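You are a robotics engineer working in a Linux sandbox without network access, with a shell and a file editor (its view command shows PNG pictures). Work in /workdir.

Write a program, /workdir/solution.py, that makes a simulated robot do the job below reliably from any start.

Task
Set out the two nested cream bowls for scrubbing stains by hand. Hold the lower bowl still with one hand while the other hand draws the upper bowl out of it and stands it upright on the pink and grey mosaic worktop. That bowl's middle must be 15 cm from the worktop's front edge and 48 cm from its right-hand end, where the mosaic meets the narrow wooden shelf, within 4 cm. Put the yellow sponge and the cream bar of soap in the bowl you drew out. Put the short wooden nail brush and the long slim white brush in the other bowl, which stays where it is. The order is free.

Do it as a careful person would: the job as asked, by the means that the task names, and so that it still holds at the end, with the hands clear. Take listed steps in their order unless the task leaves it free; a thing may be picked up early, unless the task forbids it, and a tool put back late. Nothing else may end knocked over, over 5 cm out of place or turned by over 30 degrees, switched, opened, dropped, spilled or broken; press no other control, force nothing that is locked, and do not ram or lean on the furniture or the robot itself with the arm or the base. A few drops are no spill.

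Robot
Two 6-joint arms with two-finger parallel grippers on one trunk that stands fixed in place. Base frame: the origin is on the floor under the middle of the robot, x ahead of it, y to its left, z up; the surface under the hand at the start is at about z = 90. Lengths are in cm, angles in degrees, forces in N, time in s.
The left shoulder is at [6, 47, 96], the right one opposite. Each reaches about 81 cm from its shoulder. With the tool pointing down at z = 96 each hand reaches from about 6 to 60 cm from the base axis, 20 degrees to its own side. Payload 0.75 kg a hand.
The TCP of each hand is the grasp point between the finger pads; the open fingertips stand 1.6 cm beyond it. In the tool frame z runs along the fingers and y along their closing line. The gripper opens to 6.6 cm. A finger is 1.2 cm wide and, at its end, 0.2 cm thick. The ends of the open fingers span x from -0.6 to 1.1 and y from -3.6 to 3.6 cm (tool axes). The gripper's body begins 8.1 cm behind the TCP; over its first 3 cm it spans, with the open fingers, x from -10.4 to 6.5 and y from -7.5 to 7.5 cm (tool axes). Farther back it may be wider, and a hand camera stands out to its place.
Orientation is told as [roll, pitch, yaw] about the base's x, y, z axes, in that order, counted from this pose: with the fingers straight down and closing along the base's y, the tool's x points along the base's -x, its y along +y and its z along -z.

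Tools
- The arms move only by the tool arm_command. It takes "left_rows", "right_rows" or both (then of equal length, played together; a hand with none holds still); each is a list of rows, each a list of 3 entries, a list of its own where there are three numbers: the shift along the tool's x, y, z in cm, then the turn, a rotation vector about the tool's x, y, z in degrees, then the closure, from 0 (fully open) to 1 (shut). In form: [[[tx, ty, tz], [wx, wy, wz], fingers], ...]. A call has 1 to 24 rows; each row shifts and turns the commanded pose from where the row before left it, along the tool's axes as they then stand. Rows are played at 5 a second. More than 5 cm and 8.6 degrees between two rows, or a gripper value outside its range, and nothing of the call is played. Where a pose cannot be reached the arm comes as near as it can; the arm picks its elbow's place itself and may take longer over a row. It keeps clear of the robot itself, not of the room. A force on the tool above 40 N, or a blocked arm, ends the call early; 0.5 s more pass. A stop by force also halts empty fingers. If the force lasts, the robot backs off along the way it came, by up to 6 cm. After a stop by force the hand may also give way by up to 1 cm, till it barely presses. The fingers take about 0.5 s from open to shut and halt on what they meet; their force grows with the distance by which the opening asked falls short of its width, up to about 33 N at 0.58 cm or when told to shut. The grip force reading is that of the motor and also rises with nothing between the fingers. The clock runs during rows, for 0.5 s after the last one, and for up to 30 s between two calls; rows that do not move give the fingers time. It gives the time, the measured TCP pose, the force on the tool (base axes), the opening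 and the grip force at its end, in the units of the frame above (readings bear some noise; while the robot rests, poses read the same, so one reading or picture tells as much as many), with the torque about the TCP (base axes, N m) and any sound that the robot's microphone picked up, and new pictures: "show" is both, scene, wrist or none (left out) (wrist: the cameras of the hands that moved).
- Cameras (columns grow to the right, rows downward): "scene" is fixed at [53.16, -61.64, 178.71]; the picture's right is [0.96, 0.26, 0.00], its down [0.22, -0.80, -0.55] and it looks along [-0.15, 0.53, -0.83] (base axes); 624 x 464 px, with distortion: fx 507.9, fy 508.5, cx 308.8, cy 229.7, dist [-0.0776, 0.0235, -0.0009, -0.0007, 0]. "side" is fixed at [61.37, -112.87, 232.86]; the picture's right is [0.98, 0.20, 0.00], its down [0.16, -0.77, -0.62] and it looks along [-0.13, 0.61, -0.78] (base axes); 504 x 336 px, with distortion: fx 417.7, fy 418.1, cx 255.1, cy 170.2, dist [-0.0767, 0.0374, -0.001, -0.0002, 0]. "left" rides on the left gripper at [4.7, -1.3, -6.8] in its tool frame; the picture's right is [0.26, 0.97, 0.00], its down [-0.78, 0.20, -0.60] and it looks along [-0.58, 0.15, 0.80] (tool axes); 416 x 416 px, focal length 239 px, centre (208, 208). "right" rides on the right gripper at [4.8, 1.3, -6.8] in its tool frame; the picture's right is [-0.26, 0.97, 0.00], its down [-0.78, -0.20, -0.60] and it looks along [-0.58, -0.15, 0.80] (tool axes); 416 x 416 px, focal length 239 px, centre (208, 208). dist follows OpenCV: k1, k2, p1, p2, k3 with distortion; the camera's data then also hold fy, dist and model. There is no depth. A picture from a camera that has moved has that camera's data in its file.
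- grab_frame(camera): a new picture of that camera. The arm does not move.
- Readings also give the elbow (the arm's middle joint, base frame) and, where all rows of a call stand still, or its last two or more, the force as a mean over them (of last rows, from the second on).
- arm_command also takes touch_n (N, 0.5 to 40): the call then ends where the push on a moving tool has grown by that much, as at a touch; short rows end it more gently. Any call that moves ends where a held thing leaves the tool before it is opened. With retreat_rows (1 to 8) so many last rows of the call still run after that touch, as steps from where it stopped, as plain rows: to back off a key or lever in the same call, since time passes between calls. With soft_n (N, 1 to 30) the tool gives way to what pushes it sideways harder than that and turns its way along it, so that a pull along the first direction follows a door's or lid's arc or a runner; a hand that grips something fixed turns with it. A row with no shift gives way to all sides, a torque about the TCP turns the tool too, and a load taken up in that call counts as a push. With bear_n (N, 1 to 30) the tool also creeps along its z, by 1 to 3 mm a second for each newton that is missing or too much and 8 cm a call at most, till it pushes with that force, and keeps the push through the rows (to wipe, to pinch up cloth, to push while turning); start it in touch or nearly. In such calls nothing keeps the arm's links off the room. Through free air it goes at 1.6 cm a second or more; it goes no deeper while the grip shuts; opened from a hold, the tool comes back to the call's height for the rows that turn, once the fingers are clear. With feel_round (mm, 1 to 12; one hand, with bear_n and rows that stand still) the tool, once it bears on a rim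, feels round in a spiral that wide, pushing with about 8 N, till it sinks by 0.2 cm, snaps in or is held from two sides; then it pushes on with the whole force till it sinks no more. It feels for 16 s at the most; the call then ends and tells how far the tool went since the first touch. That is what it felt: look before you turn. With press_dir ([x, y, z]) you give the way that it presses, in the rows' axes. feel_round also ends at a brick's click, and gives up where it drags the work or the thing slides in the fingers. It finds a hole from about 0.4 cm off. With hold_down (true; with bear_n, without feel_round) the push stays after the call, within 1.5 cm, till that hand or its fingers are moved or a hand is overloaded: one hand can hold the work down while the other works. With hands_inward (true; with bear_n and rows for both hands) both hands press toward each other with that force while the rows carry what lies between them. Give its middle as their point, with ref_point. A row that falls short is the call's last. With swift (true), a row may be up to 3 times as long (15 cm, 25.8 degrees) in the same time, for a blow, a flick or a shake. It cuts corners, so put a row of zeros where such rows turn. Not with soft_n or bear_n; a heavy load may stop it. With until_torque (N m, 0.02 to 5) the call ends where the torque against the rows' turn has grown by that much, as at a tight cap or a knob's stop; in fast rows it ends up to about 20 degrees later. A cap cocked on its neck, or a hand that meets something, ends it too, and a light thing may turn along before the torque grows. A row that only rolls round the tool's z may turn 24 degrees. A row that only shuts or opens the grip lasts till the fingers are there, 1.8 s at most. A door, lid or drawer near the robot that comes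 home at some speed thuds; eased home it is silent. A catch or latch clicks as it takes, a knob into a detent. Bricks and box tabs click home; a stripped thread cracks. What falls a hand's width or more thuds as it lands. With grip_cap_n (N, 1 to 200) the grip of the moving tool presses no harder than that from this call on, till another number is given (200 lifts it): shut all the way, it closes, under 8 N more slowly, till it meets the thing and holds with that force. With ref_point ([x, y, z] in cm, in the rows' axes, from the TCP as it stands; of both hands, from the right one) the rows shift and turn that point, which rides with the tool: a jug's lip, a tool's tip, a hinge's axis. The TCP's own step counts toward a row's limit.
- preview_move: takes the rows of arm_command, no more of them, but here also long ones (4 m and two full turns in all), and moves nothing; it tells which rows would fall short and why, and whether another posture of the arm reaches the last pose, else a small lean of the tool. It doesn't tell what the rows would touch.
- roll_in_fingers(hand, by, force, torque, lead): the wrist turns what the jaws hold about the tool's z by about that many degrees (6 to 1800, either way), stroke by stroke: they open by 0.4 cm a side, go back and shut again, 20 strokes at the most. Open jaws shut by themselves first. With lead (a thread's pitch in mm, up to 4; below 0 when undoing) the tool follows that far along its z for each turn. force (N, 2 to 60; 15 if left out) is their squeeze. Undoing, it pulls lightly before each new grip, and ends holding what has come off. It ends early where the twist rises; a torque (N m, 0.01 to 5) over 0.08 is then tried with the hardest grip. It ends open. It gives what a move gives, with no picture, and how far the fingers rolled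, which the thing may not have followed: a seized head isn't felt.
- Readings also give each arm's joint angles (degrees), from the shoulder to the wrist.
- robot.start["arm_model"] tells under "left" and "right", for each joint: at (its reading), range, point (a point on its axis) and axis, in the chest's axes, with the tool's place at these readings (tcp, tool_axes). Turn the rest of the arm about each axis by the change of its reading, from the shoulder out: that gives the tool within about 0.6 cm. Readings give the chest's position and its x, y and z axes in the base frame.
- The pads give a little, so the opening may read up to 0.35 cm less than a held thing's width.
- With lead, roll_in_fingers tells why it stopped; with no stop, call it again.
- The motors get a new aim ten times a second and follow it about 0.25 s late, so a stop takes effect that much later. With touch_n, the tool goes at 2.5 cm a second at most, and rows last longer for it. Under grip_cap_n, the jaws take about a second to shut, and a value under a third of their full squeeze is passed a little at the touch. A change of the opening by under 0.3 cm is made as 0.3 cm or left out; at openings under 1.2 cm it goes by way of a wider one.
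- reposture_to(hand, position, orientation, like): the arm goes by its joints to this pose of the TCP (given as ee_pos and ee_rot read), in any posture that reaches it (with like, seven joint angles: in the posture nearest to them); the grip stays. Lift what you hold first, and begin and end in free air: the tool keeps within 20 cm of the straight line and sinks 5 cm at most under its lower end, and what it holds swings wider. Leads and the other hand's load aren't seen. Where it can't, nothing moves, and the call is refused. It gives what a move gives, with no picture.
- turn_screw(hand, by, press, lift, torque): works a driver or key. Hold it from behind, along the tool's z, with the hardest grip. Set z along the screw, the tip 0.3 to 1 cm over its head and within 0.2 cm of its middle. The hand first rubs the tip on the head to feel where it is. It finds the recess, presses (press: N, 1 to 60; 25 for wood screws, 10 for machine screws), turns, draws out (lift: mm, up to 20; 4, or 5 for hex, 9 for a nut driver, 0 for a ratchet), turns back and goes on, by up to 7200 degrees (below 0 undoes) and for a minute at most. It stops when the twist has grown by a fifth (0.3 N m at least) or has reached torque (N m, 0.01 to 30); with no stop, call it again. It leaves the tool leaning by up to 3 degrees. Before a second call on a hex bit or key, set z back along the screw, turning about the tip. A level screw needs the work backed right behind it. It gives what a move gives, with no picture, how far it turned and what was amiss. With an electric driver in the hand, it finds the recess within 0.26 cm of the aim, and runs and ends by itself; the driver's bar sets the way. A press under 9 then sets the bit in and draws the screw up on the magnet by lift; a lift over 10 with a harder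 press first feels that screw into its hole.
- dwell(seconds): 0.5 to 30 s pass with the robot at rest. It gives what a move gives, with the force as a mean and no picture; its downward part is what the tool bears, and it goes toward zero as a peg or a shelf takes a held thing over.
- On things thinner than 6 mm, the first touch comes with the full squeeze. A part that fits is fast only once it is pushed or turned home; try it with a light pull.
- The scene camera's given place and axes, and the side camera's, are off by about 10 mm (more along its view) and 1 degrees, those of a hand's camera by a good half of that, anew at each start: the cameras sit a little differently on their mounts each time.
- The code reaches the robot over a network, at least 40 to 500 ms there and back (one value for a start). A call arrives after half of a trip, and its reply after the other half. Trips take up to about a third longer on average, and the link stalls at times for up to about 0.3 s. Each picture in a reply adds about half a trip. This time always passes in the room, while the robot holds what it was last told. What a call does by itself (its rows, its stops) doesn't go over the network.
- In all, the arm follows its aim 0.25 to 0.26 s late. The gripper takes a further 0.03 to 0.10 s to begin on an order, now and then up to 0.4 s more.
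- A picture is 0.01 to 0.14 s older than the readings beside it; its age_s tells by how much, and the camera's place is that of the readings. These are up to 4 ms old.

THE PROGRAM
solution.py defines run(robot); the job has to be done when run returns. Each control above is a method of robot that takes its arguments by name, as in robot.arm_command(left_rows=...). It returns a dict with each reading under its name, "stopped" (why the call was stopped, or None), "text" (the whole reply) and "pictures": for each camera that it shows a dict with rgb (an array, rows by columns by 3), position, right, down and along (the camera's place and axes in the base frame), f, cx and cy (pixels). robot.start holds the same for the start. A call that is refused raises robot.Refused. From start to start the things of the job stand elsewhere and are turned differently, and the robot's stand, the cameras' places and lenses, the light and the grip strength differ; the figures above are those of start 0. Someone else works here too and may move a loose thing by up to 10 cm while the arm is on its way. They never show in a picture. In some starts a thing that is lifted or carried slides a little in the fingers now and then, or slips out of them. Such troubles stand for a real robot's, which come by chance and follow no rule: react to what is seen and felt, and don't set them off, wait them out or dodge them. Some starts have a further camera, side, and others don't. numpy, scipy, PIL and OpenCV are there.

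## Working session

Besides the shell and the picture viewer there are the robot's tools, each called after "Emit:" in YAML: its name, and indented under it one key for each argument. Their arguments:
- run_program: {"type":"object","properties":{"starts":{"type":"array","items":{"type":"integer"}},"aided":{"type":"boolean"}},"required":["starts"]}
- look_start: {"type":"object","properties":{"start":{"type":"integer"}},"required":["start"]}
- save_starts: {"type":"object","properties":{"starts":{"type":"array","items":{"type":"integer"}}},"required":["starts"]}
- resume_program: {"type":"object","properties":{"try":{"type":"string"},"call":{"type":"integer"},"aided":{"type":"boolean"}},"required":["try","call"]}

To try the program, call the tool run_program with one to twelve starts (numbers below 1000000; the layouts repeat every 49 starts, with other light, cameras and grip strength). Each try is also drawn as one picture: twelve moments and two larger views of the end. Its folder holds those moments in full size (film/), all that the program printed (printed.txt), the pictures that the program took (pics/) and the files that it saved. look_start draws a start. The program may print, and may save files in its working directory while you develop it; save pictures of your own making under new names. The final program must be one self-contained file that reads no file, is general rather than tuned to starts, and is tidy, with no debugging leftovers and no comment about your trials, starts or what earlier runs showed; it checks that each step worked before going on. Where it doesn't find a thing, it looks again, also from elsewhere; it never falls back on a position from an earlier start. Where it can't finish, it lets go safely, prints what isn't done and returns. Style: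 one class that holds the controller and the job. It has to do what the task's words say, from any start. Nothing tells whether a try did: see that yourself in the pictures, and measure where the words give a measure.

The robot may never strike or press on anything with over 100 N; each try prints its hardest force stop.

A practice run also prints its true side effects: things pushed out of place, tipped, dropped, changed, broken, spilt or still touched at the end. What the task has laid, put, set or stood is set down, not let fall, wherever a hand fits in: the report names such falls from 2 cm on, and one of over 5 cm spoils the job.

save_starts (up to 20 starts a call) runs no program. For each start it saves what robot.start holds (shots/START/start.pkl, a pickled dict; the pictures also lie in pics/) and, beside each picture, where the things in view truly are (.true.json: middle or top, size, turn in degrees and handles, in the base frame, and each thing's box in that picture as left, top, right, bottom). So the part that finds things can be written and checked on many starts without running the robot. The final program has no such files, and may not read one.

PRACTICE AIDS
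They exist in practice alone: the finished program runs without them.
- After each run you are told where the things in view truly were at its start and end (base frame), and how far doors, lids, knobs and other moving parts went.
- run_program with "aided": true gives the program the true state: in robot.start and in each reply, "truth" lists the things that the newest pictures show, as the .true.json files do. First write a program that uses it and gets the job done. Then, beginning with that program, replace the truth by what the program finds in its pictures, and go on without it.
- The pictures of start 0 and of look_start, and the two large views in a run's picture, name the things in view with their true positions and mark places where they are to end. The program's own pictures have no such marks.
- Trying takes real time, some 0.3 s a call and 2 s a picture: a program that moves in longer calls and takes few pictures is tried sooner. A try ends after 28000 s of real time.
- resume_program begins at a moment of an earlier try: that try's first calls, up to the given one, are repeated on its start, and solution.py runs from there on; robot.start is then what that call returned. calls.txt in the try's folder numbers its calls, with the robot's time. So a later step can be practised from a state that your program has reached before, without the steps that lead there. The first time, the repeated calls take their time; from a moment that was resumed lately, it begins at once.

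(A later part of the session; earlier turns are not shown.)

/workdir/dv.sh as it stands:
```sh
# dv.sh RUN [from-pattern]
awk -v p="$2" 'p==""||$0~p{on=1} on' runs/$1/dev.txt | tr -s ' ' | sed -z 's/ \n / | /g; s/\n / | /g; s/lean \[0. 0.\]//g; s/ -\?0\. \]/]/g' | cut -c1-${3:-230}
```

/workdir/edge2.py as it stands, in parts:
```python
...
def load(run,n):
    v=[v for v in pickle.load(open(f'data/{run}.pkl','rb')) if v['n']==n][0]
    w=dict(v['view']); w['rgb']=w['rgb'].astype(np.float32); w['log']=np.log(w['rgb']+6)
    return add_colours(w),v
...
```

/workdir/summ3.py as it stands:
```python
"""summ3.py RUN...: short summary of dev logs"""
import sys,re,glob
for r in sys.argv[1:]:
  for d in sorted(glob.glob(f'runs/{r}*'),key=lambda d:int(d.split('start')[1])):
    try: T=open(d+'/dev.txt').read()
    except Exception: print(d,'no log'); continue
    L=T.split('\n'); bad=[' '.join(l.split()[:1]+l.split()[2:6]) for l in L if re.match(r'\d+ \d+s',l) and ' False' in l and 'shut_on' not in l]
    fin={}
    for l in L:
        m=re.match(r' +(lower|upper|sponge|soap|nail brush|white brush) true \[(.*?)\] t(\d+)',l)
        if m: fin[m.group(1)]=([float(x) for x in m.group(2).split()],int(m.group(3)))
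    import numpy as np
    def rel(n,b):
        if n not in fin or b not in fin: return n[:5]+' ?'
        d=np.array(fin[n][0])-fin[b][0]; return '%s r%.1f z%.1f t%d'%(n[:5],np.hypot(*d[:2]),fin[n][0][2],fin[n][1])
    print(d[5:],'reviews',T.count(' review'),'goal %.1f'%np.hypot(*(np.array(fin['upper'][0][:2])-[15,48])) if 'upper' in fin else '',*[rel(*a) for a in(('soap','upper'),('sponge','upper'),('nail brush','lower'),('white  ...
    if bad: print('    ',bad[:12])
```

```bash
cd /workdir && python summ3.py 030 && sh dv.sh 030_start63 "" 260 | head -120
```

```text
030_start63 | reviews | 24 | goal 6.2 | soap r17.9 z1.0 t0 | spong r16.0 z1.4 t0 | nail  r0.9 z3.7 t16 | white r3.9 z5.7 t30 | 1 stops | 
     ['82 take left soap False', '93 take left soap False', '105 take left soap False', '117 take left soap False', '128 take left soap False', '139 take left soap False', '151 take left soap False', '163 take left sponge False', '174 take left sponge False', '185 take left sponge False', '196 take left sponge False', '207 take left sponge False']
030_start66 | reviews | 6 | goal 1.3 | soap r0.1 z2.8 t2 | spong r0.5 z5.3 t0 | nail  r0.6 z3.6 t10 | white r2.6 z6.1 t66 | 0 stops | 
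030_start76 | reviews | 6 | goal 2.1 | soap r0.1 z2.8 t2 | spong r1.5 z5.2 t0 | nail  r0.5 z3.5 t14 | white r2.1 z6.8 t15 | 0 stops | 
030_start112 | reviews | 8 | goal 1.2 | soap r0.1 z2.8 t1 | spong r0.2 z5.3 t0 | nail  r0.8 z3.6 t12 | white r3.9 z5.7 t33 | 0 stops | 
     ['66 pinch_lower_bowl False l [12.41', '281 watch white brush False', '281 take right white brush']
030_start125 | reviews | 6 | goal 2.2 | soap r0.1 z2.8 t1 | spong r0.1 z5.2 t0 | nail  r0.7 z3.5 t10 | white r4.4 z5.7 t32 | 0 stops | 
030_start133 | reviews | 6 | goal 1.4 | soap r0.1 z2.8 t1 | spong r0.4 z5.2 t0 | nail  r0.6 z3.6 t7 | white r4.2 z5.7 t30 | 0 stops | 
 s stack 1.68 | s spong 1.75 | f spong n8 0.91 | s soap 1.95 | f soap n8 0.68 | s nail 2.20 | f nail n8 0.88 | s white 0.87 | f white n8 0.60
14 22s review | lower true [15.3 29. 3.4] t0 err [-0.03 0.]  | upper true [15.3 29. 5.9] t0 err [-0.02 -0.07]  | sponge true [28. 46.5 1.4] t0 err [ 0.04 0.04] -0 | soap true [15. 65.9 1. ] t0 err [0.08 0.01] -2 | nail brush true [24.6 15.2 1.7] t0 err [ 0.07 
17 40s watch_bowl lower bowl True l [ 7.72 58.17 20.92] lag [-0.23 0.19 0.26] w 6.59 r [15.48 16.95 12.82] lag [-0.19 -0.13 -0.15] w 1.39 | lower true [15.3 29. 3.4] t0 err [-0.06 0.02] 
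20 43s watch_bowl lower bowl True l [ 7.7 58.16 20.92] lag [-0.25 0.18 0.26] w 6.59 r [15.32 19.75 7.7 ] lag [ 0.21 -0.17 0.02] w 1.39 | lower true [15.3 29. 3.4] t0 err [-0.06 0.05] 
28 52s watch_bowl lower bowl True l [ 7.69 58.18 21.03] lag [-0.25 0.2 0.37] w 6.59 r [15.1 21.27 6.95] lag [-0.16 0.03 -0.33] w 1.39 | lower true [15.2 29.3 3.4] t0 err [ 0. 0.04] 
35 60s hold_lower_bowl True l [ 7.66 58.18 21.08] lag [-0.29 0.2 0.42] w 6.59 r [15.28 21.61 6.53] lag [0.13 0.06 0.71] w 1.46 | lower true [15.2 29.3 3.4] t0 err [ 0. 0.04]  | upper true [15.2 29.7 5.9] t0 err [ 0.04 0.09] 
40 66s watch_bowl upper bowl True l [12.11 36.9 10.27] lag [-0.1 0.08 0.22] w 2.60 r [15.3 21.58 6.53] lag [0.15 0.02 0.71] w 1.44 | upper true [15.2 29.7 5.9] t0 err [ 0.03 0.] 
44 72s grip_upper_bowl True l [12.41 35.87 7.49] lag [0.11 0. 0.54] w 0.44 r [15.36 21.52 6.34] lag [ 0.21 -0.03 0.52] w 1.44 | lower true [15.2 29.4 3.4] t0 err [ 0. -0.06]  | upper true [15.2 29.8 5.9] t0 err [ 0.03 -0.1] 
45 75s tip_upper_bowl l [12.17 36.12 7.76] lag [-0.13 0.09 -0.64] w 0.42 r [15.36 21.51 6.34] lag [ 0.21 -0.04 0.53] w 1.44 | lower true [15.2 29.4 3.4] t0 err [ 0. -0.06]  | upper true [14.9 29.7 6.7] t7 err [ 0.33 0. -0.8 ] 
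57 89s pinch_lower_bowl True l [12.16 36.3 7.97] lag [-0.15 0.26 -0.42] w 0.42 r [14.84 22.64 5.94] lag [ 0.45 -0.46 -0.09] w 0.80 | lower true [15.1 29.6 3.4] t1 err [ 0.1 -0.26]  | upper true [14.9 29.9 6.9] t6 err [ 0.33 -0.2 -1. ]  | s spong 1.28 | f spong
67 105s carry_bowl l [10.99 54.94 5.43] lag [1.24 0.75 1.9 ] w 0.36 r [14.84 22.65 5.89] lag [ 0.45 -0.45 -0.14] w 0.78 | lower true [15. 29.6 3.5] t1 err [ 0.2 -0.26 -0.1 ]  | upper true [13.6 48.6 3.5] t1 err [0.27 0.06 0.15] lean [ 0. -2.1]
68 107s let_go left l [10.98 54.9 5.52] lag [0. 0. 0.] w 2.56
70 110s let_go right r [14.61 22.86 5.82] lag [ 0.22 -0.24 -0.21] w 1.58 | s lower 1.29 | f stack n4 0.58 | f lower n4 0.78 | s lower 1.29 | f lower n4 0.78 | s upper 1.05 | f upper n4 0.86 | s spong 1.51 | f spong n4 0.93 | s soap 1.51 | f soap n4 0.71 | s na
78 120s review | lower true [15. 29.7 3.4] t0 err [ 0.03 0.13]  | sponge true [28. 46.5 1.4] t0 err [ 0.09 0.1] -1 | soap true [15. 65.9 1. ] t0 err [0.09 0.02] -2 | nail brush true [24.6 15.2 1.7] t0 err [ 0.05 0.15] 0 | white brush true [13.8 2.6 1.3] t0 err
80 130s watch soap True | soap true [15. 65.9 1. ] t0 err [0.09 0.04] -2
82 134s take left soap False l [14.72 66.01 2.72] lag [-1.39 -0.83 -2.75] w 6.55 | soap true [15. 65.9 1. ] t0 err [0.09 0.04] -2 | s lower 1.36 | f lower n4 0.81 | s upper 1.07 | f upper n4 0.83 | s spong 1.53 | f spong n4 0.91 | s soap 1.50 | f soap n4 0.76 
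89 140s review | lower true [15. 29.7 3.4] t0 err [ 0.04 0.14]  | sponge true [28. 46.5 1.4] t0 err [ 0.08 0.1] -0 | soap true [15. 65.9 1. ] t0 err [0.09 0.01] -3 | nail brush true [24.6 15.2 1.7] t0 err [ 0.04 0.15] 0 | white brush true [13.8 2.6 1.3] t0 err
91 150s watch soap True | soap true [15. 65.9 1. ] t0 err [0.15 0.01] -1
93 154s take left soap False l [14.9 65.86 3.12] lag [-1.44 -0.87 -3.15] w 6.55 | soap true [15. 65.9 1. ] t0 err [0.15 0.01] -1 | s lower 1.36 | f lower n4 0.76 | s upper 1.04 | f upper n4 0.81 | s spong 1.54 | f spong n4 0.94 | s soap 1.51 | f soap n4 0.75 |
100 160s review | lower true [15. 29.7 3.4] t0 err [ 0.08 0.13]  | sponge true [28. 46.5 1.4] t0 err [ 0.1 0.1] -0 | soap true [15. 65.9 1. ] t0 err [ 0.1 -0.02] -2 | nail brush true [24.6 15.2 1.7] t0 err [ 0.05 0.16] 0 | white brush true [13.8 2.6 1.3] t0 er
103 175s watch soap True | soap true [15. 65.9 1. ] t0 err [0.1 0.02] -1
105 179s take left soap False l [14.28 65.47 3.04] lag [-1.35 -0.88 -3.04] w 6.55 | soap true [15.3 66.1 1. ] t0 err [0.42 0.21] 1 | s lower 1.36 | f lower n4 0.74 | s upper 1.06 | f upper n4 0.81 | s spong 1.53 | f spong n4 0.93 | s soap 1.51 | f soap n4 0.84
113 190s review | lower true [15. 29.7 3.4] t0 err [ 0.02 0.06]  | sponge true [28. 46.5 1.4] t0 err [ 0.11 0.09] -0 | soap true [15.3 66. 1. ] t0 err [0.07 0.02] -1 | nail brush true [24.6 15.2 1.7] t0 err [ 0.06 0.16] 0 | white brush true [13.8 2.6 1.3] t0 e
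115 200s watch soap True | soap true [15.3 66. 1. ] t0 err [0.06 0.07] -1
117 204s take left soap False l [14.98 65.91 2.98] lag [-1.2 -1. -2.46] w 6.55 | soap true [15.3 66. 1. ] t0 err [0.06 0.07] -1 | s lower 1.35 | f lower n4 0.82 | s upper 1.08 | f upper n4 0.84 | s spong 1.53 | f spong n4 0.93 | s soap 1.53 | f soap n4 0.78 | 
124 210s review | lower true [15. 29.7 3.4] t0 err [ 0.08 0.15]  | sponge true [28. 46.5 1.4] t0 err [ 0.1 0.08] -0 | soap true [15.3 66. 1. ] t0 err [0.08 0.05] -2 | nail brush true [24.6 15.2 1.7] t0 err [ 0.05 0.15] -0 | white brush true [13.8 2.6 1.3] t0 e
126 220s watch soap True | soap true [15.3 66. 1. ] t0 err [0.1 0.08] 1
128 224s take left soap False l [14.99 65.9 3.52] lag [-1.45 -0.82 -2.93] w 6.55 | soap true [15.3 66. 1. ] t0 err [0.1 0.08] 1 | s lower 1.37 | f lower n4 0.80 | s upper 1.06 | f upper n4 0.83 | s spong 1.54 | f spong n4 0.89 | s soap 1.49 | f soap n4 0.75 | 
135 230s review | lower true [15. 29.7 3.4] t0 err [ 0.05 0.13]  | sponge true [28. 46.5 1.4] t0 err [ 0.1 0.09] -0 | soap true [15.3 66. 1. ] t0 err [0.06 0.02] -1 | nail brush true [24.6 15.2 1.7] t0 err [ 0.03 0.15] 0 | white brush true [13.8 2.6 1.3] t0 er
137 240s watch soap True | soap true [15.3 66. 1. ] t0 err [ 0.06 0.08] -1
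139 244s take left soap False l [16.17 66.01 3.53] lag [-1.37 -0.9 -2.51] w 6.55 | soap true [15.3 66. 1. ] t0 err [ 0.06 0.08] -1 | s lower 1.37 | f lower n4 0.77 | s upper 1.05 | f upper n4 0.88 | s spong 1.53 | f spong n4 0.93 | s soap 1.53 | f soap n4 0.74
146 250s review | lower true [15. 29.7 3.4] t0 err [ 0.02 0.1]  | sponge true [28. 46.5 1.4] t0 err [ 0.11 0.08] -0 | soap true [15.3 66. 1. ] t0 err [0.07 0.02] -2 | nail brush true [24.6 15.2 1.7] t0 err [ 0.06 0.14] 0 | white brush true [13.8 2.6 1.3] t0 er
149 266s watch soap True | soap true [15.3 66. 1. ] t0 err [0.05 0.09] -1
151 269s take left soap False l [13.73 65.22 3.43] lag [-1.38 -0.79 -2.81] w 5.76 | soap true [15.3 66. 1. ] t0 err [0.05 0.09] -1 | s lower 1.34 | f lower n4 0.83 | s upper 1.04 | f upper n4 0.89 | s spong 1.53 | f spong n4 0.92 | s soap 1.53 | f soap n4 0.72
159 280s review | lower true [15. 29.7 3.4] t0 err [ 0.04 0.13]  | sponge true [28. 46.5 1.4] t0 err [ 0.08 0.1] -0 | soap true [15.3 66. 1. ] t0 err [0.07 0.] -1 | nail brush true [24.6 15.2 1.7] t0 err [ 0.05 0.16] 0 | white brush true [13.8 2.6 1.3] t0 err 
161 291s watch sponge True | sponge true [28. 46.5 1.4] t0 err [ 0.25 0.07] 1
163 295s take left sponge False l [27.6 47.34 4.83] lag [-1.3 -0.84 -2.19] w 6.55 | sponge true [28. 46.5 1.4] t0 err [ 0.25 0.07] 1 | s lower 1.36 | f lower n4 0.80 | s upper 1.10 | f upper n4 0.85 | s spong 1.52 | f spong n4 0.90 | s soap 1.51 | f soap n4 0.
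170 302s review | lower true [15. 29.7 3.4] t0 err [ 0.03 0.14]  | sponge true [27.1 45.8 1.4] t0 err [ 0.15 0.07] -0 | soap true [15.3 66. 1. ] t0 err [ 0.07 0.05] -2 | nail brush true [24.6 15.2 1.7] t0 err [ 0.06 0.15] 0 | white brush true [13.8 2.6 1.3] t0
172 313s watch sponge True | sponge true [27.1 45.8 1.4] t0 err [ 0.32 0.03] -1
174 317s take left sponge False l [26.02 46.85 4.29] lag [-1.26 -0.83 -2.63] w 6.55 | sponge true [27.1 45.8 1.4] t0 err [ 0.32 0.03] -1 | s lower 1.37 | f lower n4 0.77 | s upper 1.06 | f upper n4 0.83 | s spong 1.49 | f spong n4 0.82 | s soap 1.53 | f soap n
181 324s review | lower true [15. 29.7 3.4] t0 err [ 0.03 0.13]  | sponge true [26.5 45.6 1.4] t0 err [ 0.01 0.04] 0 | soap true [15.3 66. 1. ] t0 err [ 0.07 0.02] -2 | nail brush true [24.6 15.2 1.7] t0 err [ 0.06 0.15] -0 | white brush true [13.8 2.6 1.3] t0
183 335s watch sponge True | sponge true [26.5 45.6 1.4] t0 err [ 0.23 -0.] -0
185 338s take left sponge False l [25.7 46.17 5.08] lag [-1.38 -0.87 -1.93] w 6.55 | sponge true [26.6 45.6 1.4] t0 err [ 0.23 0.1] -0 | s lower 1.33 | f lower n4 0.77 | s upper 1.09 | f upper n4 0.84 | s spong 1.47 | f spong n4 0.81 | s soap 1.52 | f soap n4 
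192 346s review | lower true [15. 29.7 3.4] t0 err [ 0. 0.13]  | sponge true [25.9 45.2 1.4] t0 err [-0.01 0.08] 1 | soap true [15.3 66. 1. ] t0 err [0.08 0.05] -2 | nail brush true [24.6 15.2 1.7] t0 err [ 0.06 0.16] 0 | white brush true [13.8 2.6 1.3] t0 err
194 356s watch sponge True | sponge true [25.9 45.2 1.4] t0 err [ 0.27 0.07] -1
196 360s take left sponge False l [24.74 46.94 4.41] lag [-1.13 -0.91 -2.33] w 6.55 | sponge true [26. 45.3 1.4] t0 err [ 0.17 0.17] -1 | s lower 1.35 | f lower n4 0.77 | s upper 1.08 | f upper n4 0.85 | s spong 1.50 | f spong n4 0.84 | s soap 1.53 | f soap n4
203 366s review | lower true [15. 29.7 3.4] t0 err [ 0.02 0.12]  | sponge true [25.4 44.9 1.4] t0 err [ 0.1 0.09] 1 | soap true [15.3 66. 1. ] t0 err [0.08 0.05] -1 | nail brush true [24.6 15.2 1.7] t0 err [ 0.05 0.15] 0 | white brush true [13.8 2.6 1.3] t0 er
205 377s watch sponge True | sponge true [25.4 44.9 1.4] t0 err [ 0.29 0.08] 1
207 380s take left sponge False l [24.58 46.67 4.62] lag [-1.35 -0.75 -2.18] w 6.55 | sponge true [25.4 45. 1.4] t0 err [ 0.19 0.08] 1 | s lower 1.30 | f lower n4 0.73 | s upper 1.08 | f upper n4 0.76 | s spong 1.41 | f spong n4 0.80 | s soap 1.54 | f soap n4 
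214 387s review | lower true [15. 29.7 3.4] t0 err [ 0.03 0.15]  | sponge true [24.6 44.5 1.4] t0 err [ 0.1 0.05] 2 | soap true [15.3 66. 1. ] t0 err [ 0.07 0.01] -1 | nail brush true [24.6 15.2 1.7] t0 err [ 0.06 0.16] -0 | white brush true [13.8 2.6 1.3] t0 
217 399s grip_upper_bowl False l [ 6.65 54.28 7.66] lag [-1.42 -0.83 -3.01] w 2.56 r [ 4.96 3.9 20.16] lag [-0.04 -0.09 0.17] w 6.59 | lower true [15. 29.7 3.4] t0 err [ 0.03 0.15]  | upper true [11.6 48.4 3.4] t0 err [-0.1 -0.15] 
218 400s let_go left l [ 6.7 54.27 7.69] lag [-1.37 -0.85 -2.98] w 2.56 | s lower 1.31 | f stack n4 0.51 | f lower n4 0.78 | s lower 1.31 | f lower n4 0.78 | s upper 1.05 | f upper n4 0.79 | s spong 1.45 | f spong n4 0.79 | s soap 1.54 | f soap n4 0.79 | s nai
225 406s review | lower true [15. 29.7 3.4] t0 err [ 0.05 0.11]  | sponge true [24.6 44.5 1.4] t0 err [ 0.36 0.03] 2 | soap true [15.3 66. 1. ] t0 err [0.08 0.03] -1 | nail brush true [24.6 15.2 1.7] t0 err [ 0.02 0.15] 0 | white brush true [13.8 2.6 1.3] t0 e
228 417s grip_upper_bowl False l [11.58 55.98 7.71] lag [-1.61 -0.78 -2.75] w 2.56 r [ 5.01 3.97 20.24] lag [ 0.02 -0.01 0.2 ] w 6.59 | lower true [15. 29.7 3.4] t0 err [ 0.05 0.11]  | upper true [11.6 48.4 3.4] t0 err [-0.11 -0.13] 
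229 418s let_go left l [11.63 55.96 7.74] lag [-1.55 -0.79 -2.72] w 2.56 | s lower 1.33 | f stack n4 0.54 | f lower n4 0.77 | s lower 1.33 | f lower n4 0.77 | s upper 1.08 | f upper n4 0.66 | s spong 1.45 | f spong n4 0.81 | s soap 1.52 | f soap n4 0.75 | s na
236 423s review | lower true [15. 29.7 3.4] t0 err [ 0.07 0.16]  | sponge true [24.6 44.5 1.4] t0 err [ 0.08 0.05] 2 | soap true [15.3 66. 1. ] t0 err [0.07 0.03] -2 | nail brush true [24.6 15.2 1.7] t0 err [ 0.06 0.15] 0 | white brush true [13.8 2.6 1.3] t0 e
239 436s grip_upper_bowl False l [ 4.02 50.88 7.46] lag [-1.43 -0.64 -2.99] w 2.56 r [ 5. 3.96 20.18] lag [-0. -0.04 0.2 ] w 6.59 | lower true [15. 29.7 3.4] t0 err [ 0.07 0.16]  | upper true [11.6 48.4 3.4] t0 err [-0.11 -0.12] 
240 437s let_go left l [ 4.1 50.83 7.5 ] lag [-1.35 -0.69 -2.94] w 2.56 | s lower 1.34 | f stack n4 0.53 | f lower n4 0.78 | s lower 1.34 | f lower n4 0.78 | s upper 1.01 | f upper n4 0.82 | s spong 1.45 | f spong n4 0.78 | s soap 1.55 | f soap n4 0.88 | s nai
248 445s review | lower true [15. 29.7 3.4] t0 err [ 0.07 0.12]  | sponge true [24.6 44.5 1.4] t0 err [ 0.42 0.02] 1 | soap true [15.3 66. 1. ] t0 err [ 0.08 -0.01] -1 | nail brush true [24.6 15.2 1.7] t0 err [ 0.08 0.16] 0 | white brush true [13.8 2.6 1.3] t0
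251 457s grip_upper_bowl False l [ 4.09 45.12 7.67] lag [-1.44 -0.69 -3.06] w 2.56 r [ 5.03 4.02 20.15] lag [0.02 0.01 0.14] w 6.59 | lower true [15. 29.7 3.4] t0 err [ 0.07 0.12]  | upper true [11.6 48.4 3.4] t0 err [-0.1 -0.19] 
252 458s let_go left l [ 4.13 45.09 7.71] lag [-1.4 -0.72 -3.02] w 2.56 | s lower 1.32 | f stack n4 0.48 | f lower n4 0.77 | s lower 1.32 | f lower n4 0.77 | s upper 1.00 | f upper n4 0.79 | s spong 1.44 | f spong n4 0.80 | s soap 1.54 | f soap n4 0.86 | s nai
260 465s review | lower true [15. 29.7 3.4] t0 err [ 0.06 0.14]  | sponge true [24.6 44.5 1.4] t0 err [ 0.42 0.02] 2 | soap true [15.3 66. 1. ] t0 err [ 0.07 0.03] -1 | nail brush true [24.6 15.2 1.7] t0 err [ 0.05 0.15] 0 | white brush true [13.8 2.6 1.3] t0 
263 478s grip_upper_bowl False l [ 7.36 54.87 7.55] lag [-1.35 -0.78 -3.1 ] w 2.56 r [ 5.01 4. 20.13] lag [0.03 0.01 0.14] w 6.59 | lower true [15. 29.7 3.4] t0 err [ 0.06 0.14]  | upper true [11.6 48.4 3.4] t0 err [-0.1 -0.18] 
264 480s let_go left l [ 7.4 54.86 7.59] lag [-1.3 -0.79 -3.05] w 2.56 | s lower 1.32 | f stack n4 0.54 | f lower n4 0.82 | s lower 1.32 | f lower n4 0.82 | s upper 1.02 | f upper n4 0.79 | s spong 1.44 | f spong n4 0.79 | s soap 1.55 | f soap n4 0.76 | s nail
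272 489s review | lower true [15. 29.7 3.4] t0 err [ 0.05 0.15]  | sponge true [24.6 44.5 1.4] t0 err [ 0.42 0.02] 1 | soap true [15.3 66. 1. ] t0 err [0.08 0.04] -1 | nail brush true [24.6 15.2 1.7] t0 err [ 0.05 0.16] 0 | white brush true [13.8 2.6 1.3] t0 e
275 503s grip_upper_bowl False l [ 3.63 49.98 7.58] lag [-1.42 -0.76 -3.04] w 2.56 r [ 4.95 4.08 20.07] lag [-0.03 0.04 0.08] w 6.59 | lower true [15. 29.7 3.4] t0 err [ 0.05 0.15]  | upper true [11.6 48.4 3.4] t0 err [-0.09 -0.18] 
276 504s let_go left l [ 3.68 49.95 7.62] lag [-1.38 -0.79 -3. ] w 2.56 | s lower 1.35 | f stack n4 0.48 | f lower n4 0.77 | s lower 1.35 | f lower n4 0.77 | s upper 1.02 | f upper n4 0.80 | s spong 1.45 | f spong n4 0.78 | s soap 1.55 | f soap n4 0.83 | s nai
284 513s review | lower true [15. 29.7 3.4] t0 err [ 0.04 0.12]  | sponge true [24.6 44.5 1.4] t0 err [ 0.42 0.02] 2 | soap true [15.3 66. 1. ] t0 err [ 0.07 0.03] -1 | nail brush true [24.6 15.2 1.7] t0 err [ 0.04 0.14] 0 | white brush true [13.8 2.6 1.3] t0 
286 523s watch sponge True | sponge true [24.6 44.5 1.4] t0 err [ 0.16 0.05] 2
288 527s take left sponge False l [23. 45.63 4.25] lag [-1.18 -1.13 -2.17] w 6.55 | sponge true [24.7 44.6 1.4] t0 err [ 0.06 0.15] 2 | s lower 1.34 | f lower n4 0.76 | s upper 1.24 | f upper n4 0.70 | s spong 1.48 | f spong n4 0.85 | s soap 1.56 | f soap n4 0
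295 533s review | lower true [15. 29.7 3.4] t0 err [ 0.04 0.09]  | sponge true [24.1 44.2 1.4] t0 err [ 0.01 0.1] 7 | soap true [15.3 66. 1. ] t0 err [0.08 0.03] -1 | nail brush true [24.6 15.2 1.7] t0 err [ 0.05 0.15] 1 | white brush true [13.8 2.6 1.3] t0 er
297 546s watch sponge True | sponge true [24.1 44.2 1.4] t0 err [ 0.24 0.1] 5
299 550s take left sponge False l [23.48 42.23 4.8 ] lag [-1.37 -0.93 -2.38] w 6.55 | sponge true [24.1 44.2 1.4] t0 err [ 0.24 0.1] 5 | s lower 1.34 | f lower n4 0.78 | s upper 1.23 | f upper n4 0.77 | s spong 1.51 | f spong n4 0.84 | s soap 1.54 | f soap n4 
306 558s review | lower true [15. 29.7 3.4] t0 err [ 0.07 0.13]  | sponge true [24.1 44.2 1.4] t0 err [ 0.02 0.11] 7 | soap true [15.3 66. 1. ] t0 err [0.07 0.03] -1 | nail brush true [24.6 15.2 1.7] t0 err [ 0.04 0.16] 0 | white brush true [13.8 2.6 1.3] t0 e
308 568s watch nail brush True | nail brush true [24.6 15.2 1.7] t0 err [ 0.11 0.11] 0 | f nail n1 0.95
311 572s watch nail brush True | nail brush true [24.6 15.2 1.7] t0 err [ 0.07 0.11] -0
316 582s shut_on right nail brush True r [25.15 15.29 1.65] lag [-0.07 -0.06 -0.03] w 3.76 | nail brush true [24.6 15.3 1.7] t0 err [ 0.05 0.21] -0
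316 582s feels_right right nail brush True r [25.15 15.29 1.65] lag [-0.07 -0.06 -0.03] w 3.76 | nail brush true [24.6 15.3 1.7] t0 err [ 0.05 0.21] -0
317 585s take right nail brush True r [19.43 13.87 10.1 ] lag [ 0.18 0.06 -0.32] w 3.76 | nail brush true [18.9 14. 10.2] t0 err [-0.08 0.06] 3 | f lower n1 0.82
319 588s watch_bowl lower bowl True l [ 6.34 57.06 18.97] lag [-1.49 -0.87 -2.38] w 6.55 r [14.11 27.52 10.31] lag [ 0.1 -0.26 -0.04] w 3.76 | lower true [15. 29.7 3.4] t0 err [-0.12 -0.05] 
331 602s let_go right r [15.9 29.52 3.52] lag [-0.05 0.01 0.48] w 5.05
333 609s shut_on right nail brush False r [14.14 27.62 10.77] lag [ 0.11 -0.04 0.38] w 0.00 | nail brush true [15.7 29. 3.7] t16 err [-0.08 -0.25 -0.17] 2
334 612s let_go right r [14.17 27.61 10.8 ] lag [ 0.14 -0.06 0.41] w 6.59
334 612s lay right nail brush lower bowl r [14.17 27.61 10.8 ] lag [ 0.14 -0.06 0.41] w 6.59 | nail brush true [15.7 29. 3.7] t16 err [-0.08 -0.25 -0.17] 2 | lower true [15.2 29.8 3.4] t0 err [-0.32 -0.15] 
335 612s note_arrival nail brush lower bowl | nail brush true [15.7 29. 3.7] t16 err [ 0.13 -0.23 0.06] 2 | lower true [15.2 29.8 3.4] t0 err [-0.32 -0.15]  | s lower 1.22 | f lower n4 0.70 | s upper 1.23 | f upper n4 0.72 | s spong 1.47 | f spong n4 0.82 | s 
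341 617s review | lower true [15.2 29.8 3.4] t0 err [ 0.01 0.09]  | sponge true [24.1 44.2 1.4] t0 err [-0.01 0.11] 7 | soap true [15.3 66. 1. ] t0 err [ 0.07 0.02] -1 | nail brush true [15.7 29. 3.7] t16 err [-0.28 -0.19 0.06] 2 | white brush true [13.8 2.6 1
349 630s inspect right white brush r [ 4.82 4.16 20.03] lag [ 0.01 -0.06 -0.15] w 6.59 | white brush true [13.8 2.6 1.3] t0 err [0.16 0.26] -1 | f white n1 0.70
352 646s watch white brush True | white brush true [13.8 2.6 1.3] t0 err [0.12 0.24] -1 | f white n1 0.74
355 649s watch white brush True | white brush true [13.8 2.6 1.3] t0 err [0.08 0.26] -1
360 659s shut_on right white brush True r [15.94 2.63 0.52] lag [-0.12 -0.14 -0.22] w 1.22 | white brush true [13.8 2.5 1.3] t0 err [0.08 0.16] 0
360 659s feels_right right white brush True r [15.94 2.63 0.52] lag [-0.12 -0.14 -0.22] w 1.22 | white brush true [13.8 2.5 1.3] t0 err [0.08 0.16] 0
361 662s take right white brush True r [10.64 2.49 8.96] lag [-0.08 -0.29 -0.34] w 1.22 | white brush true [8.5 2.5 9.8] t1 err [-0.1 0.29 -0.07] 0 | f lower n1 0.82
363 666s watch_bowl lower bowl True l [ 6.5 57.25 18.69] lag [-1.49 -0.79 -2.32] w 6.55 r [16.24 32.92 12.39] lag [ 0.14 -0.17 0.19] w 1.22 | lower true [15.2 29.8 3.4] t0 err [-0.04 -0.1] 
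377 682s let_go right r [18.03 34.34 5.71] lag [-0.15 -0.03 -0.07] w 2.01
379 687s shut_on right white brush False r [16.33 33.05 12.05] lag [ 0.05 0.02 -0.03] w 0.00 | white brush true [17. 33.3 5.7] t30 err [0.75 0.03 0.33] 1
380 690s let_go right r [16.28 33.17 11.86] lag [-0.01 0.14 -0.22] w 6.59
380 690s lay right white brush lower bowl r [16.28 33.17 11.86] lag [-0.01 0.14 -0.22] w 6.59 | white brush true [17. 33.3 5.7] t30 err [0.75 0.03 0.33] 1 | lower true [15.2 29.8 3.4] t0 err [-0.04 -0.1] 
381 690s note_arrival white brush lower bowl | white brush true [17. 33.3 5.7] t30 err [0.89 0.21 0.78] 1 | lower true [15.2 29.8 3.4] t0 err [-0.04 -0.1]  | s lower 0.95 | f lower n4 0.70 | s upper 1.21 | f upper n4 0.71 | s spong 1.49 | f spong n4 0.84 | s s
388 700s review | lower true [15.2 29.8 3.4] t0 err [ 0.01 0.03]  | sponge true [24.1 44.2 1.4] t0 err [-0. 0.1] 7 | soap true [15.3 66. 1. ] t0 err [ 0.08 0.02] -1 | nail brush true [15.7 29. 3.7] t16 err [-0.23 -0.14 0.06] 2 | white brush true [17. 33.3 5.7]
STOP 68 None ["n't take that pose from this posture; short by 0.0 cm and 5.0 degrees)"]
1 stops
```

View /workdir/runs/030_start63/film.png

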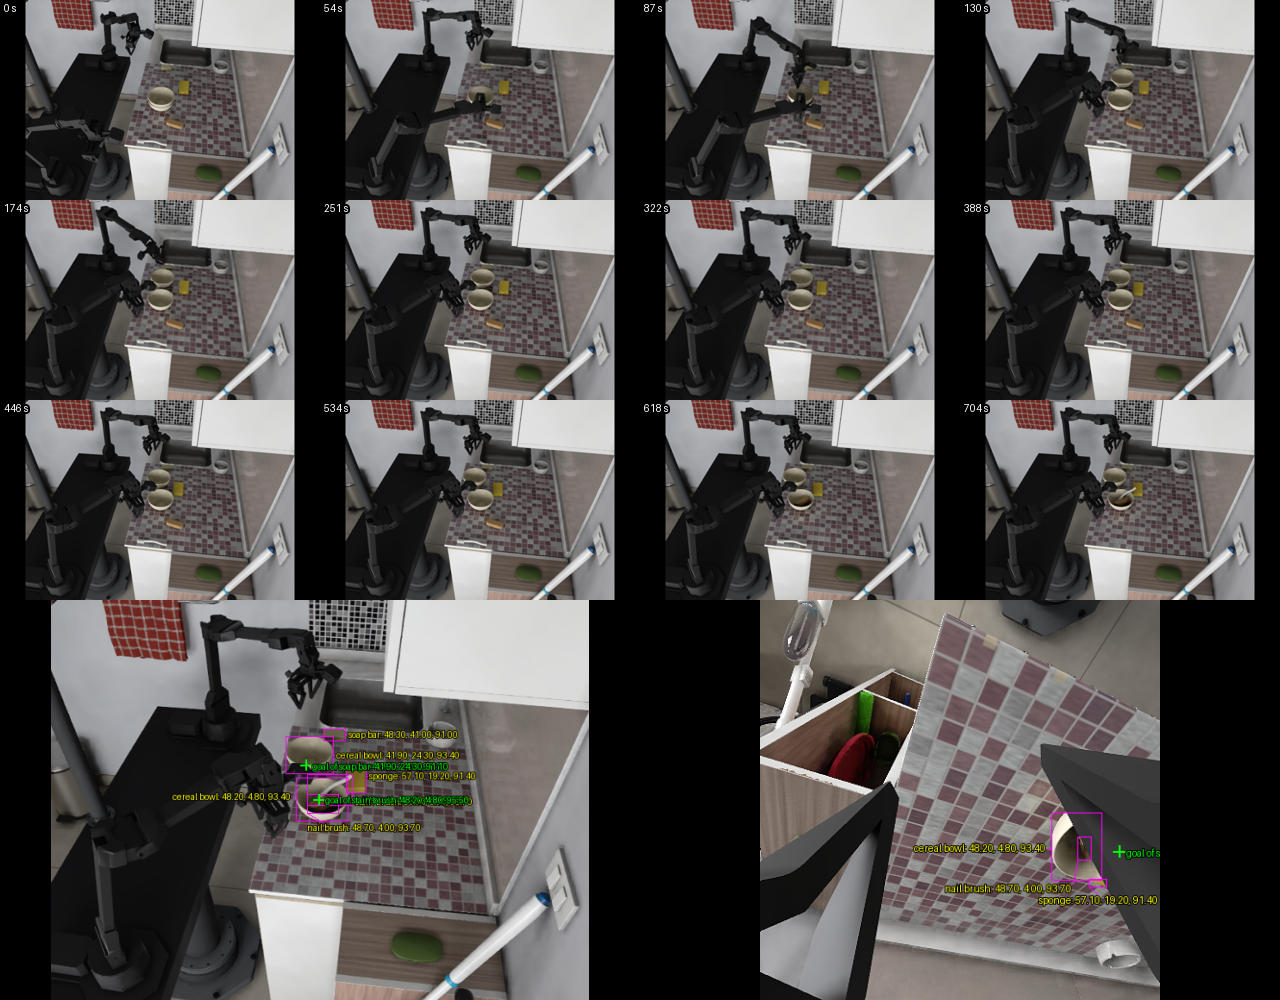

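```bash
cd /workdir && cat tr1.py; python - <<'E'
import pickle,numpy as np
np.set_printoptions(precision=2,suppress=True,linewidth=200)
L=pickle.load(open('runs/030_start63/log.pkl','rb'))
for i in range(57,74):
    n,k,r=L[i]
    rows=k.get('left_rows') or k.get('right_rows')
    h='left' if 'left_rows' in k else 'right'
    print(i,n,h if rows else k,len(rows) if rows else '', np.sum([x[0] for x in rows],0) if rows else '', np.sum([x[1] for x in rows],0) if rows else '')
    if 'left_ee_pos' in r: print('    ',r['left_ee_pos'],r['left_ee_rot'],r['left_wrist_force'],r['left_joint angles'],r['left_gripper_width'])
print(L[67][2]['text']);print();print(L[68][2]['text']);print();print(L[69][2]['text'])
E
```

```text
"""tr1.py RUN a-b name hand: truth of a thing per call"""
import pickle,sys,numpy as np
np.set_printoptions(precision=2,suppress=True,linewidth=200)
L=pickle.load(open(f'runs/{sys.argv[1]}/log.pkl','rb')); a,b=map(int,sys.argv[2].split('-')); h=sys.argv[3]
w=[t for t in L[0][2]['truth'] if t['name']=='mosaic worktop'][0]['top']; o=np.array([w[0]-26,w[1]-34,90])
for i in range(a,b+1):
    n,k,r=L[i]
    T=['%s %s y%s t%s'%(t['name'][:6],t['centre']-o,t.get('yaw'),t.get('tilt')) for t in r.get('truth',[]) if any(t['name'].startswith(x) for x in sys.argv[4:]) and (t['name']!='cereal bowl' or ((t['centre']-o)[1]>41)==(h=='left'))]
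    print(i,'%.1f'%r.get('clock',0),n[:3],k.get('camera',len(k.get(h+'_rows',[]))),r[h+'_ee_pos']-o if h+'_ee_pos' in r else '',r.get(h+'_ee_rot'),'w',r.get(h+'_gripper_width'),'F',r.get(h+'_wrist_force'),*T,[l for l in r['text'].split('\n') if 'sound' in l or 'hear' in l])
57 arm_command right 5 [0 0 0] [0 0 0]
     [45.24, 11.38, 99.78] [-26.3, 4.4, 25.3] [9.2, -6.4, -3.7] [36.4, 20.2, 0.0, 78.4, 18.1, 60.9, 56.6] 0.42
58 arm_command left 14 [-0.03 -2.14 -3.57] [-6.76 -4.47  1.53]
     [45.39, 11.22, 105.46] [-21.4, -1.0, 26.0] [-16.9, 15.0, -12.7] [39.3, 21.4, 0.0, 64.3, 8.2, 74.5, 64.3] 0.42
59 grab_frame {'camera': 'scene'}   
60 grab_frame {'camera': 'side'}   
61 arm_command left 17 [-6.2  18.44 -1.27] [-1.57 -0.19  0.14]
     [43.37, 29.71, 100.65] [-20.3, -1.5, 25.9] [1.6, -0.7, 3.8] [18.4, 0.9, 0.0, 101.6, 15.1, 62.8, 38.8] 0.36
62 grab_frame {'camera': 'left'}   
63 arm_command left 5 [-0.43  1.13  2.13] [ 0.27 -0.87  0.02]
     [43.67, 30.17, 98.22] [-20.4, -2.2, 25.9] [1.8, -1.6, 5.2] [17.8, 2.1, 0.0, 105.1, 15.6, 57.9, 36.7] 0.36
64 arm_command left 5 [0.01 0.43 1.34] [-2.37 -0.31 -0.06]
     [43.95, 30.37, 97.36] [-19.3, -2.9, 26.9] [-2.9, 3.8, 7.3] [18.1, 2.8, 0.0, 105.6, 13.9, 56.5, 38.3] 0.36
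65 arm_command left 3 [ 0.15 -0.14  0.39] [-0.86  0.44  0.61]
     [44.16, 30.34, 97.32] [-18.8, -3.3, 26.7] [-9.8, 8.6, 6.1] [18.4, 3.3, 0.0, 105.0, 13.1, 56.7, 38.7] 0.36
66 arm_command left 3 [0.63 0.36 0.66] [-0.94  1.29  0.11]
     [44.16, 30.32, 97.31] [-18.8, -3.3, 26.7] [11.1, 3.6, 21.7] [18.4, 3.3, 0.0, 105.0, 13.1, 56.7, 38.7] 0.36
67 arm_command left 3 [0.45 0.16 0.49] [-0.66  1.02  0.18]
     [44.14, 30.33, 97.26] [-18.7, -3.2, 26.7] [9.2, 7.0, 22.3] [18.4, 3.3, 0.0, 105.0, 13.1, 56.7, 38.8] 0.36
68 arm_command left 4 [0 0 0] [0 0 0]
     [44.13, 30.3, 97.35] [-18.9, -3.1, 27.0] [2.0, -0.9, 0.7] [18.4, 3.2, 0.0, 105.0, 13.2, 56.8, 39.0] 2.56
69 arm_command left 4 [-0.31 -0.55 -5.17] [ 0.6  -0.82  0.22]
     [42.05, 30.49, 98.81] [-18.2, -3.0, 26.7] [-0.6, -0.5, -10.3] [19.4, -0.9, 0.0, 107.0, 12.2, 59.2, 40.6] 2.56
70 arm_command right 4 [0 0 0] [0 0 0]
     [42.11, 30.51, 98.9] [-18.3, -3.1, 26.7] [1.5, -0.5, -9.1] [19.3, -0.9, 0.0, 106.9, 12.2, 59.3, 40.6] 2.56
71 arm_command right 5 [ 0.21  2.49 -7.42] [-0.73 -1.83 -1.05]
     [42.12, 30.52, 98.98] [-18.3, -3.2, 26.7] [2.1, -1.5, -7.4] [19.3, -1.0, 0.0, 106.8, 12.2, 59.3, 40.6] 2.56
72 arm_command left 5 [ 1.68 -0.07 -0.01] [-0.51  0.1   0.28]
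     [40.69, 29.9, 98.88] [-18.0, -3.1, 26.6] [-0.2, 1.4, -8.8] [21.2, -2.8, 0.0, 109.1, 11.5, 58.8, 42.6] 2.56
73 arm_command left 9 [ -0.64   0.53 -10.18] [-15.78   8.02  47.29]
     [40.16, 31.89, 109.96] [1.0, -3.0, -20.6] [-12.4, 6.5, -10.3] [24.5, 1.3, 0.0, 81.0, -1.2, 94.9, 3.8] 6.55
clock: 105.3
left_ee_pos: [44.14, 30.33, 97.26]
left_ee_rot: [-18.7, -3.2, 26.7]
left_wrist_force: [9.2, 7.0, 22.3]
left_torque: [-0.34, -0.33, 0.22]
left_gripper_width: 0.36
left_grasp_force: 32.9
left_joint angles: [18.4, 3.3, 0.0, 105.0, 13.1, 56.7, 38.8]
left_elbow: [13.3, 44.62, 125.62]
right_ee_pos: [48.2, -3.52, 96.69]
right_ee_rot: [40.0, 2.5, 2.0]
right_wrist_force: [1.5, -1.3, 4.6]
right_torque: [-0.11, 0.1, 0.02]
right_gripper_width: 0.78
right_grasp_force: 7.7
right_joint angles: [35.3, 38.5, 0.0, 58.7, 37.8, 65.3, 23.2]
right_elbow: [25.09, -33.5, 115.81]
left joints allow a turn about the tool's z of: [210.0, -130.0]
chest position: [-0.01, -0.01, 96.01]
chest axes: [[1.0, 0.0, 0.0002], [0.0, 1.0, 0.0], [-0.0002, 0.0, 1.0]]

clock: 107.3
left_ee_pos: [44.13, 30.3, 97.35]
left_ee_rot: [-18.9, -3.1, 27.0]
left_wrist_force: [2.0, -0.9, 0.7]
left_mean force: [-0.01, 0.13, 0.0]
left_torque: [-0.06, -0.03, 0.0]
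left_gripper_width: 2.56
left_grasp_force: 0.1
left_joint angles: [18.4, 3.2, 0.0, 105.0, 13.2, 56.8, 39.0]
left_elbow: [13.3, 44.62, 125.62]
left hand out of reach, approached as far as the arm can: row 1 (row 1: the arm can't take that pose from this posture; short by 0.0 cm and 5.0 degrees)
right_ee_pos: [48.19, -3.51, 96.69]
right_ee_rot: [40.0, 2.5, 2.0]
right_wrist_force: [1.4, -1.6, 4.0]
right_mean force: [1.14, -1.92, 4.58]
right_torque: [-0.07, -0.01, -0.01]
right_gripper_width: 0.78
right_grasp_force: 7.3
right_joint angles: [35.3, 38.5, 0.0, 58.8, 37.8, 65.3, 23.2]
right_elbow: [25.09, -33.5, 115.81]
left joints allow a turn about the tool's z of: [210.0, -130.0]
chest position: [0.01, -0.01, 96.01]
chest axes: [[1.0, 0.0, 0.0], [0.0, 1.0, 0.0], [0.0, 0.0, 1.0]]

clock: 108.8
left_ee_pos: [42.05, 30.49, 98.81]
left_ee_rot: [-18.2, -3.0, 26.7]
left_wrist_force: [-0.6, -0.5, -10.3]
left_torque: [-0.16, -0.27, 0.05]
left_gripper_width: 2.56
left_grasp_force: 0.0
left_joint angles: [19.4, -0.9, 0.0, 107.0, 12.2, 59.2, 40.6]
left_elbow: [11.2, 45.21, 126.09]
right_ee_pos: [48.19, -3.5, 96.69]
right_ee_rot: [40.0, 2.5, 2.0]
right_wrist_force: [1.5, -2.3, 4.3]
right_torque: [-0.11, 0.0, 0.01]
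right_gripper_width: 0.78
right_grasp_force: 7.7
right_joint angles: [35.3, 38.5, 0.0, 58.8, 37.8, 65.3, 23.2]
right_elbow: [25.09, -33.5, 115.81]
left joints allow a turn about the tool's z of: [210.0, -130.0]
chest position: [0.01, -0.01, 96.01]
chest axes: [[1.0, 0.0, 0.0], [0.0, 1.0, 0.0], [0.0, 0.0, 1.0]]
```

```bash
cd /workdir && grep -h "^STOP" runs/02[0-9]_*/dev.txt runs/030*/dev.txt | cut -c1-200 | sed 's/^STOP [0-9]* //' | sort | uniq -c | sort -rn | head -40; grep -l "out of reach\|short by" runs/0[12]*/dev.txt runs/030*/dev.txt
```

```text
      3 stopped in row 8 (right hand): the held thing left the tool; the commanded pose is now the measured one []
      3 stopped in row 6 (right hand): the held thing left the tool; the commanded pose is now the measured one []
      2 stopped in row 7 (left hand): the held thing left the tool; the commanded pose is now the measured one []
      2 stopped in row 6 (left hand): the held thing left the tool; the commanded pose is now the measured one []
      2 stopped in row 5 (left hand): the held thing left the tool; the commanded pose is now the measured one []
      1 stopped in row 8 (left hand): the held thing left the tool; the commanded pose is now the measured one []
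      1 stopped in row 10 (right hand): the held thing left the tool; the commanded pose is now the measured one []
      1 None ["n't take that pose from this posture; short by 0.0 cm and 5.0 degrees)"]
runs/015_start4/dev.txt
runs/016_start4/dev.txt
runs/030_start63/dev.txt
```

```bash
cd /workdir && python - <<'E'
import pickle,numpy as np,glob
np.set_printoptions(precision=2,suppress=True,linewidth=200)
for f in sorted(glob.glob('runs/*/log.pkl')):
    try: L=pickle.load(open(f,'rb'))
    except Exception as e: continue
    for i,(n,k,r) in enumerate(L):
        t=r.get('text','')
        ls=[l for l in t.split('\n') if 'out of reach' in l or 'short by' in l]
        if ls: print(f,i,n,[len(v) if isinstance(v,list) else v for v in k.values()],r.get('stopped'),ls, [l for l in t.split('\n') if 'command' in l])
E
```

```text
Traceback (most recent call last):
  File "<stdin>", line 6, in <module>
ValueError: too many values to unpack (expected 3)
```

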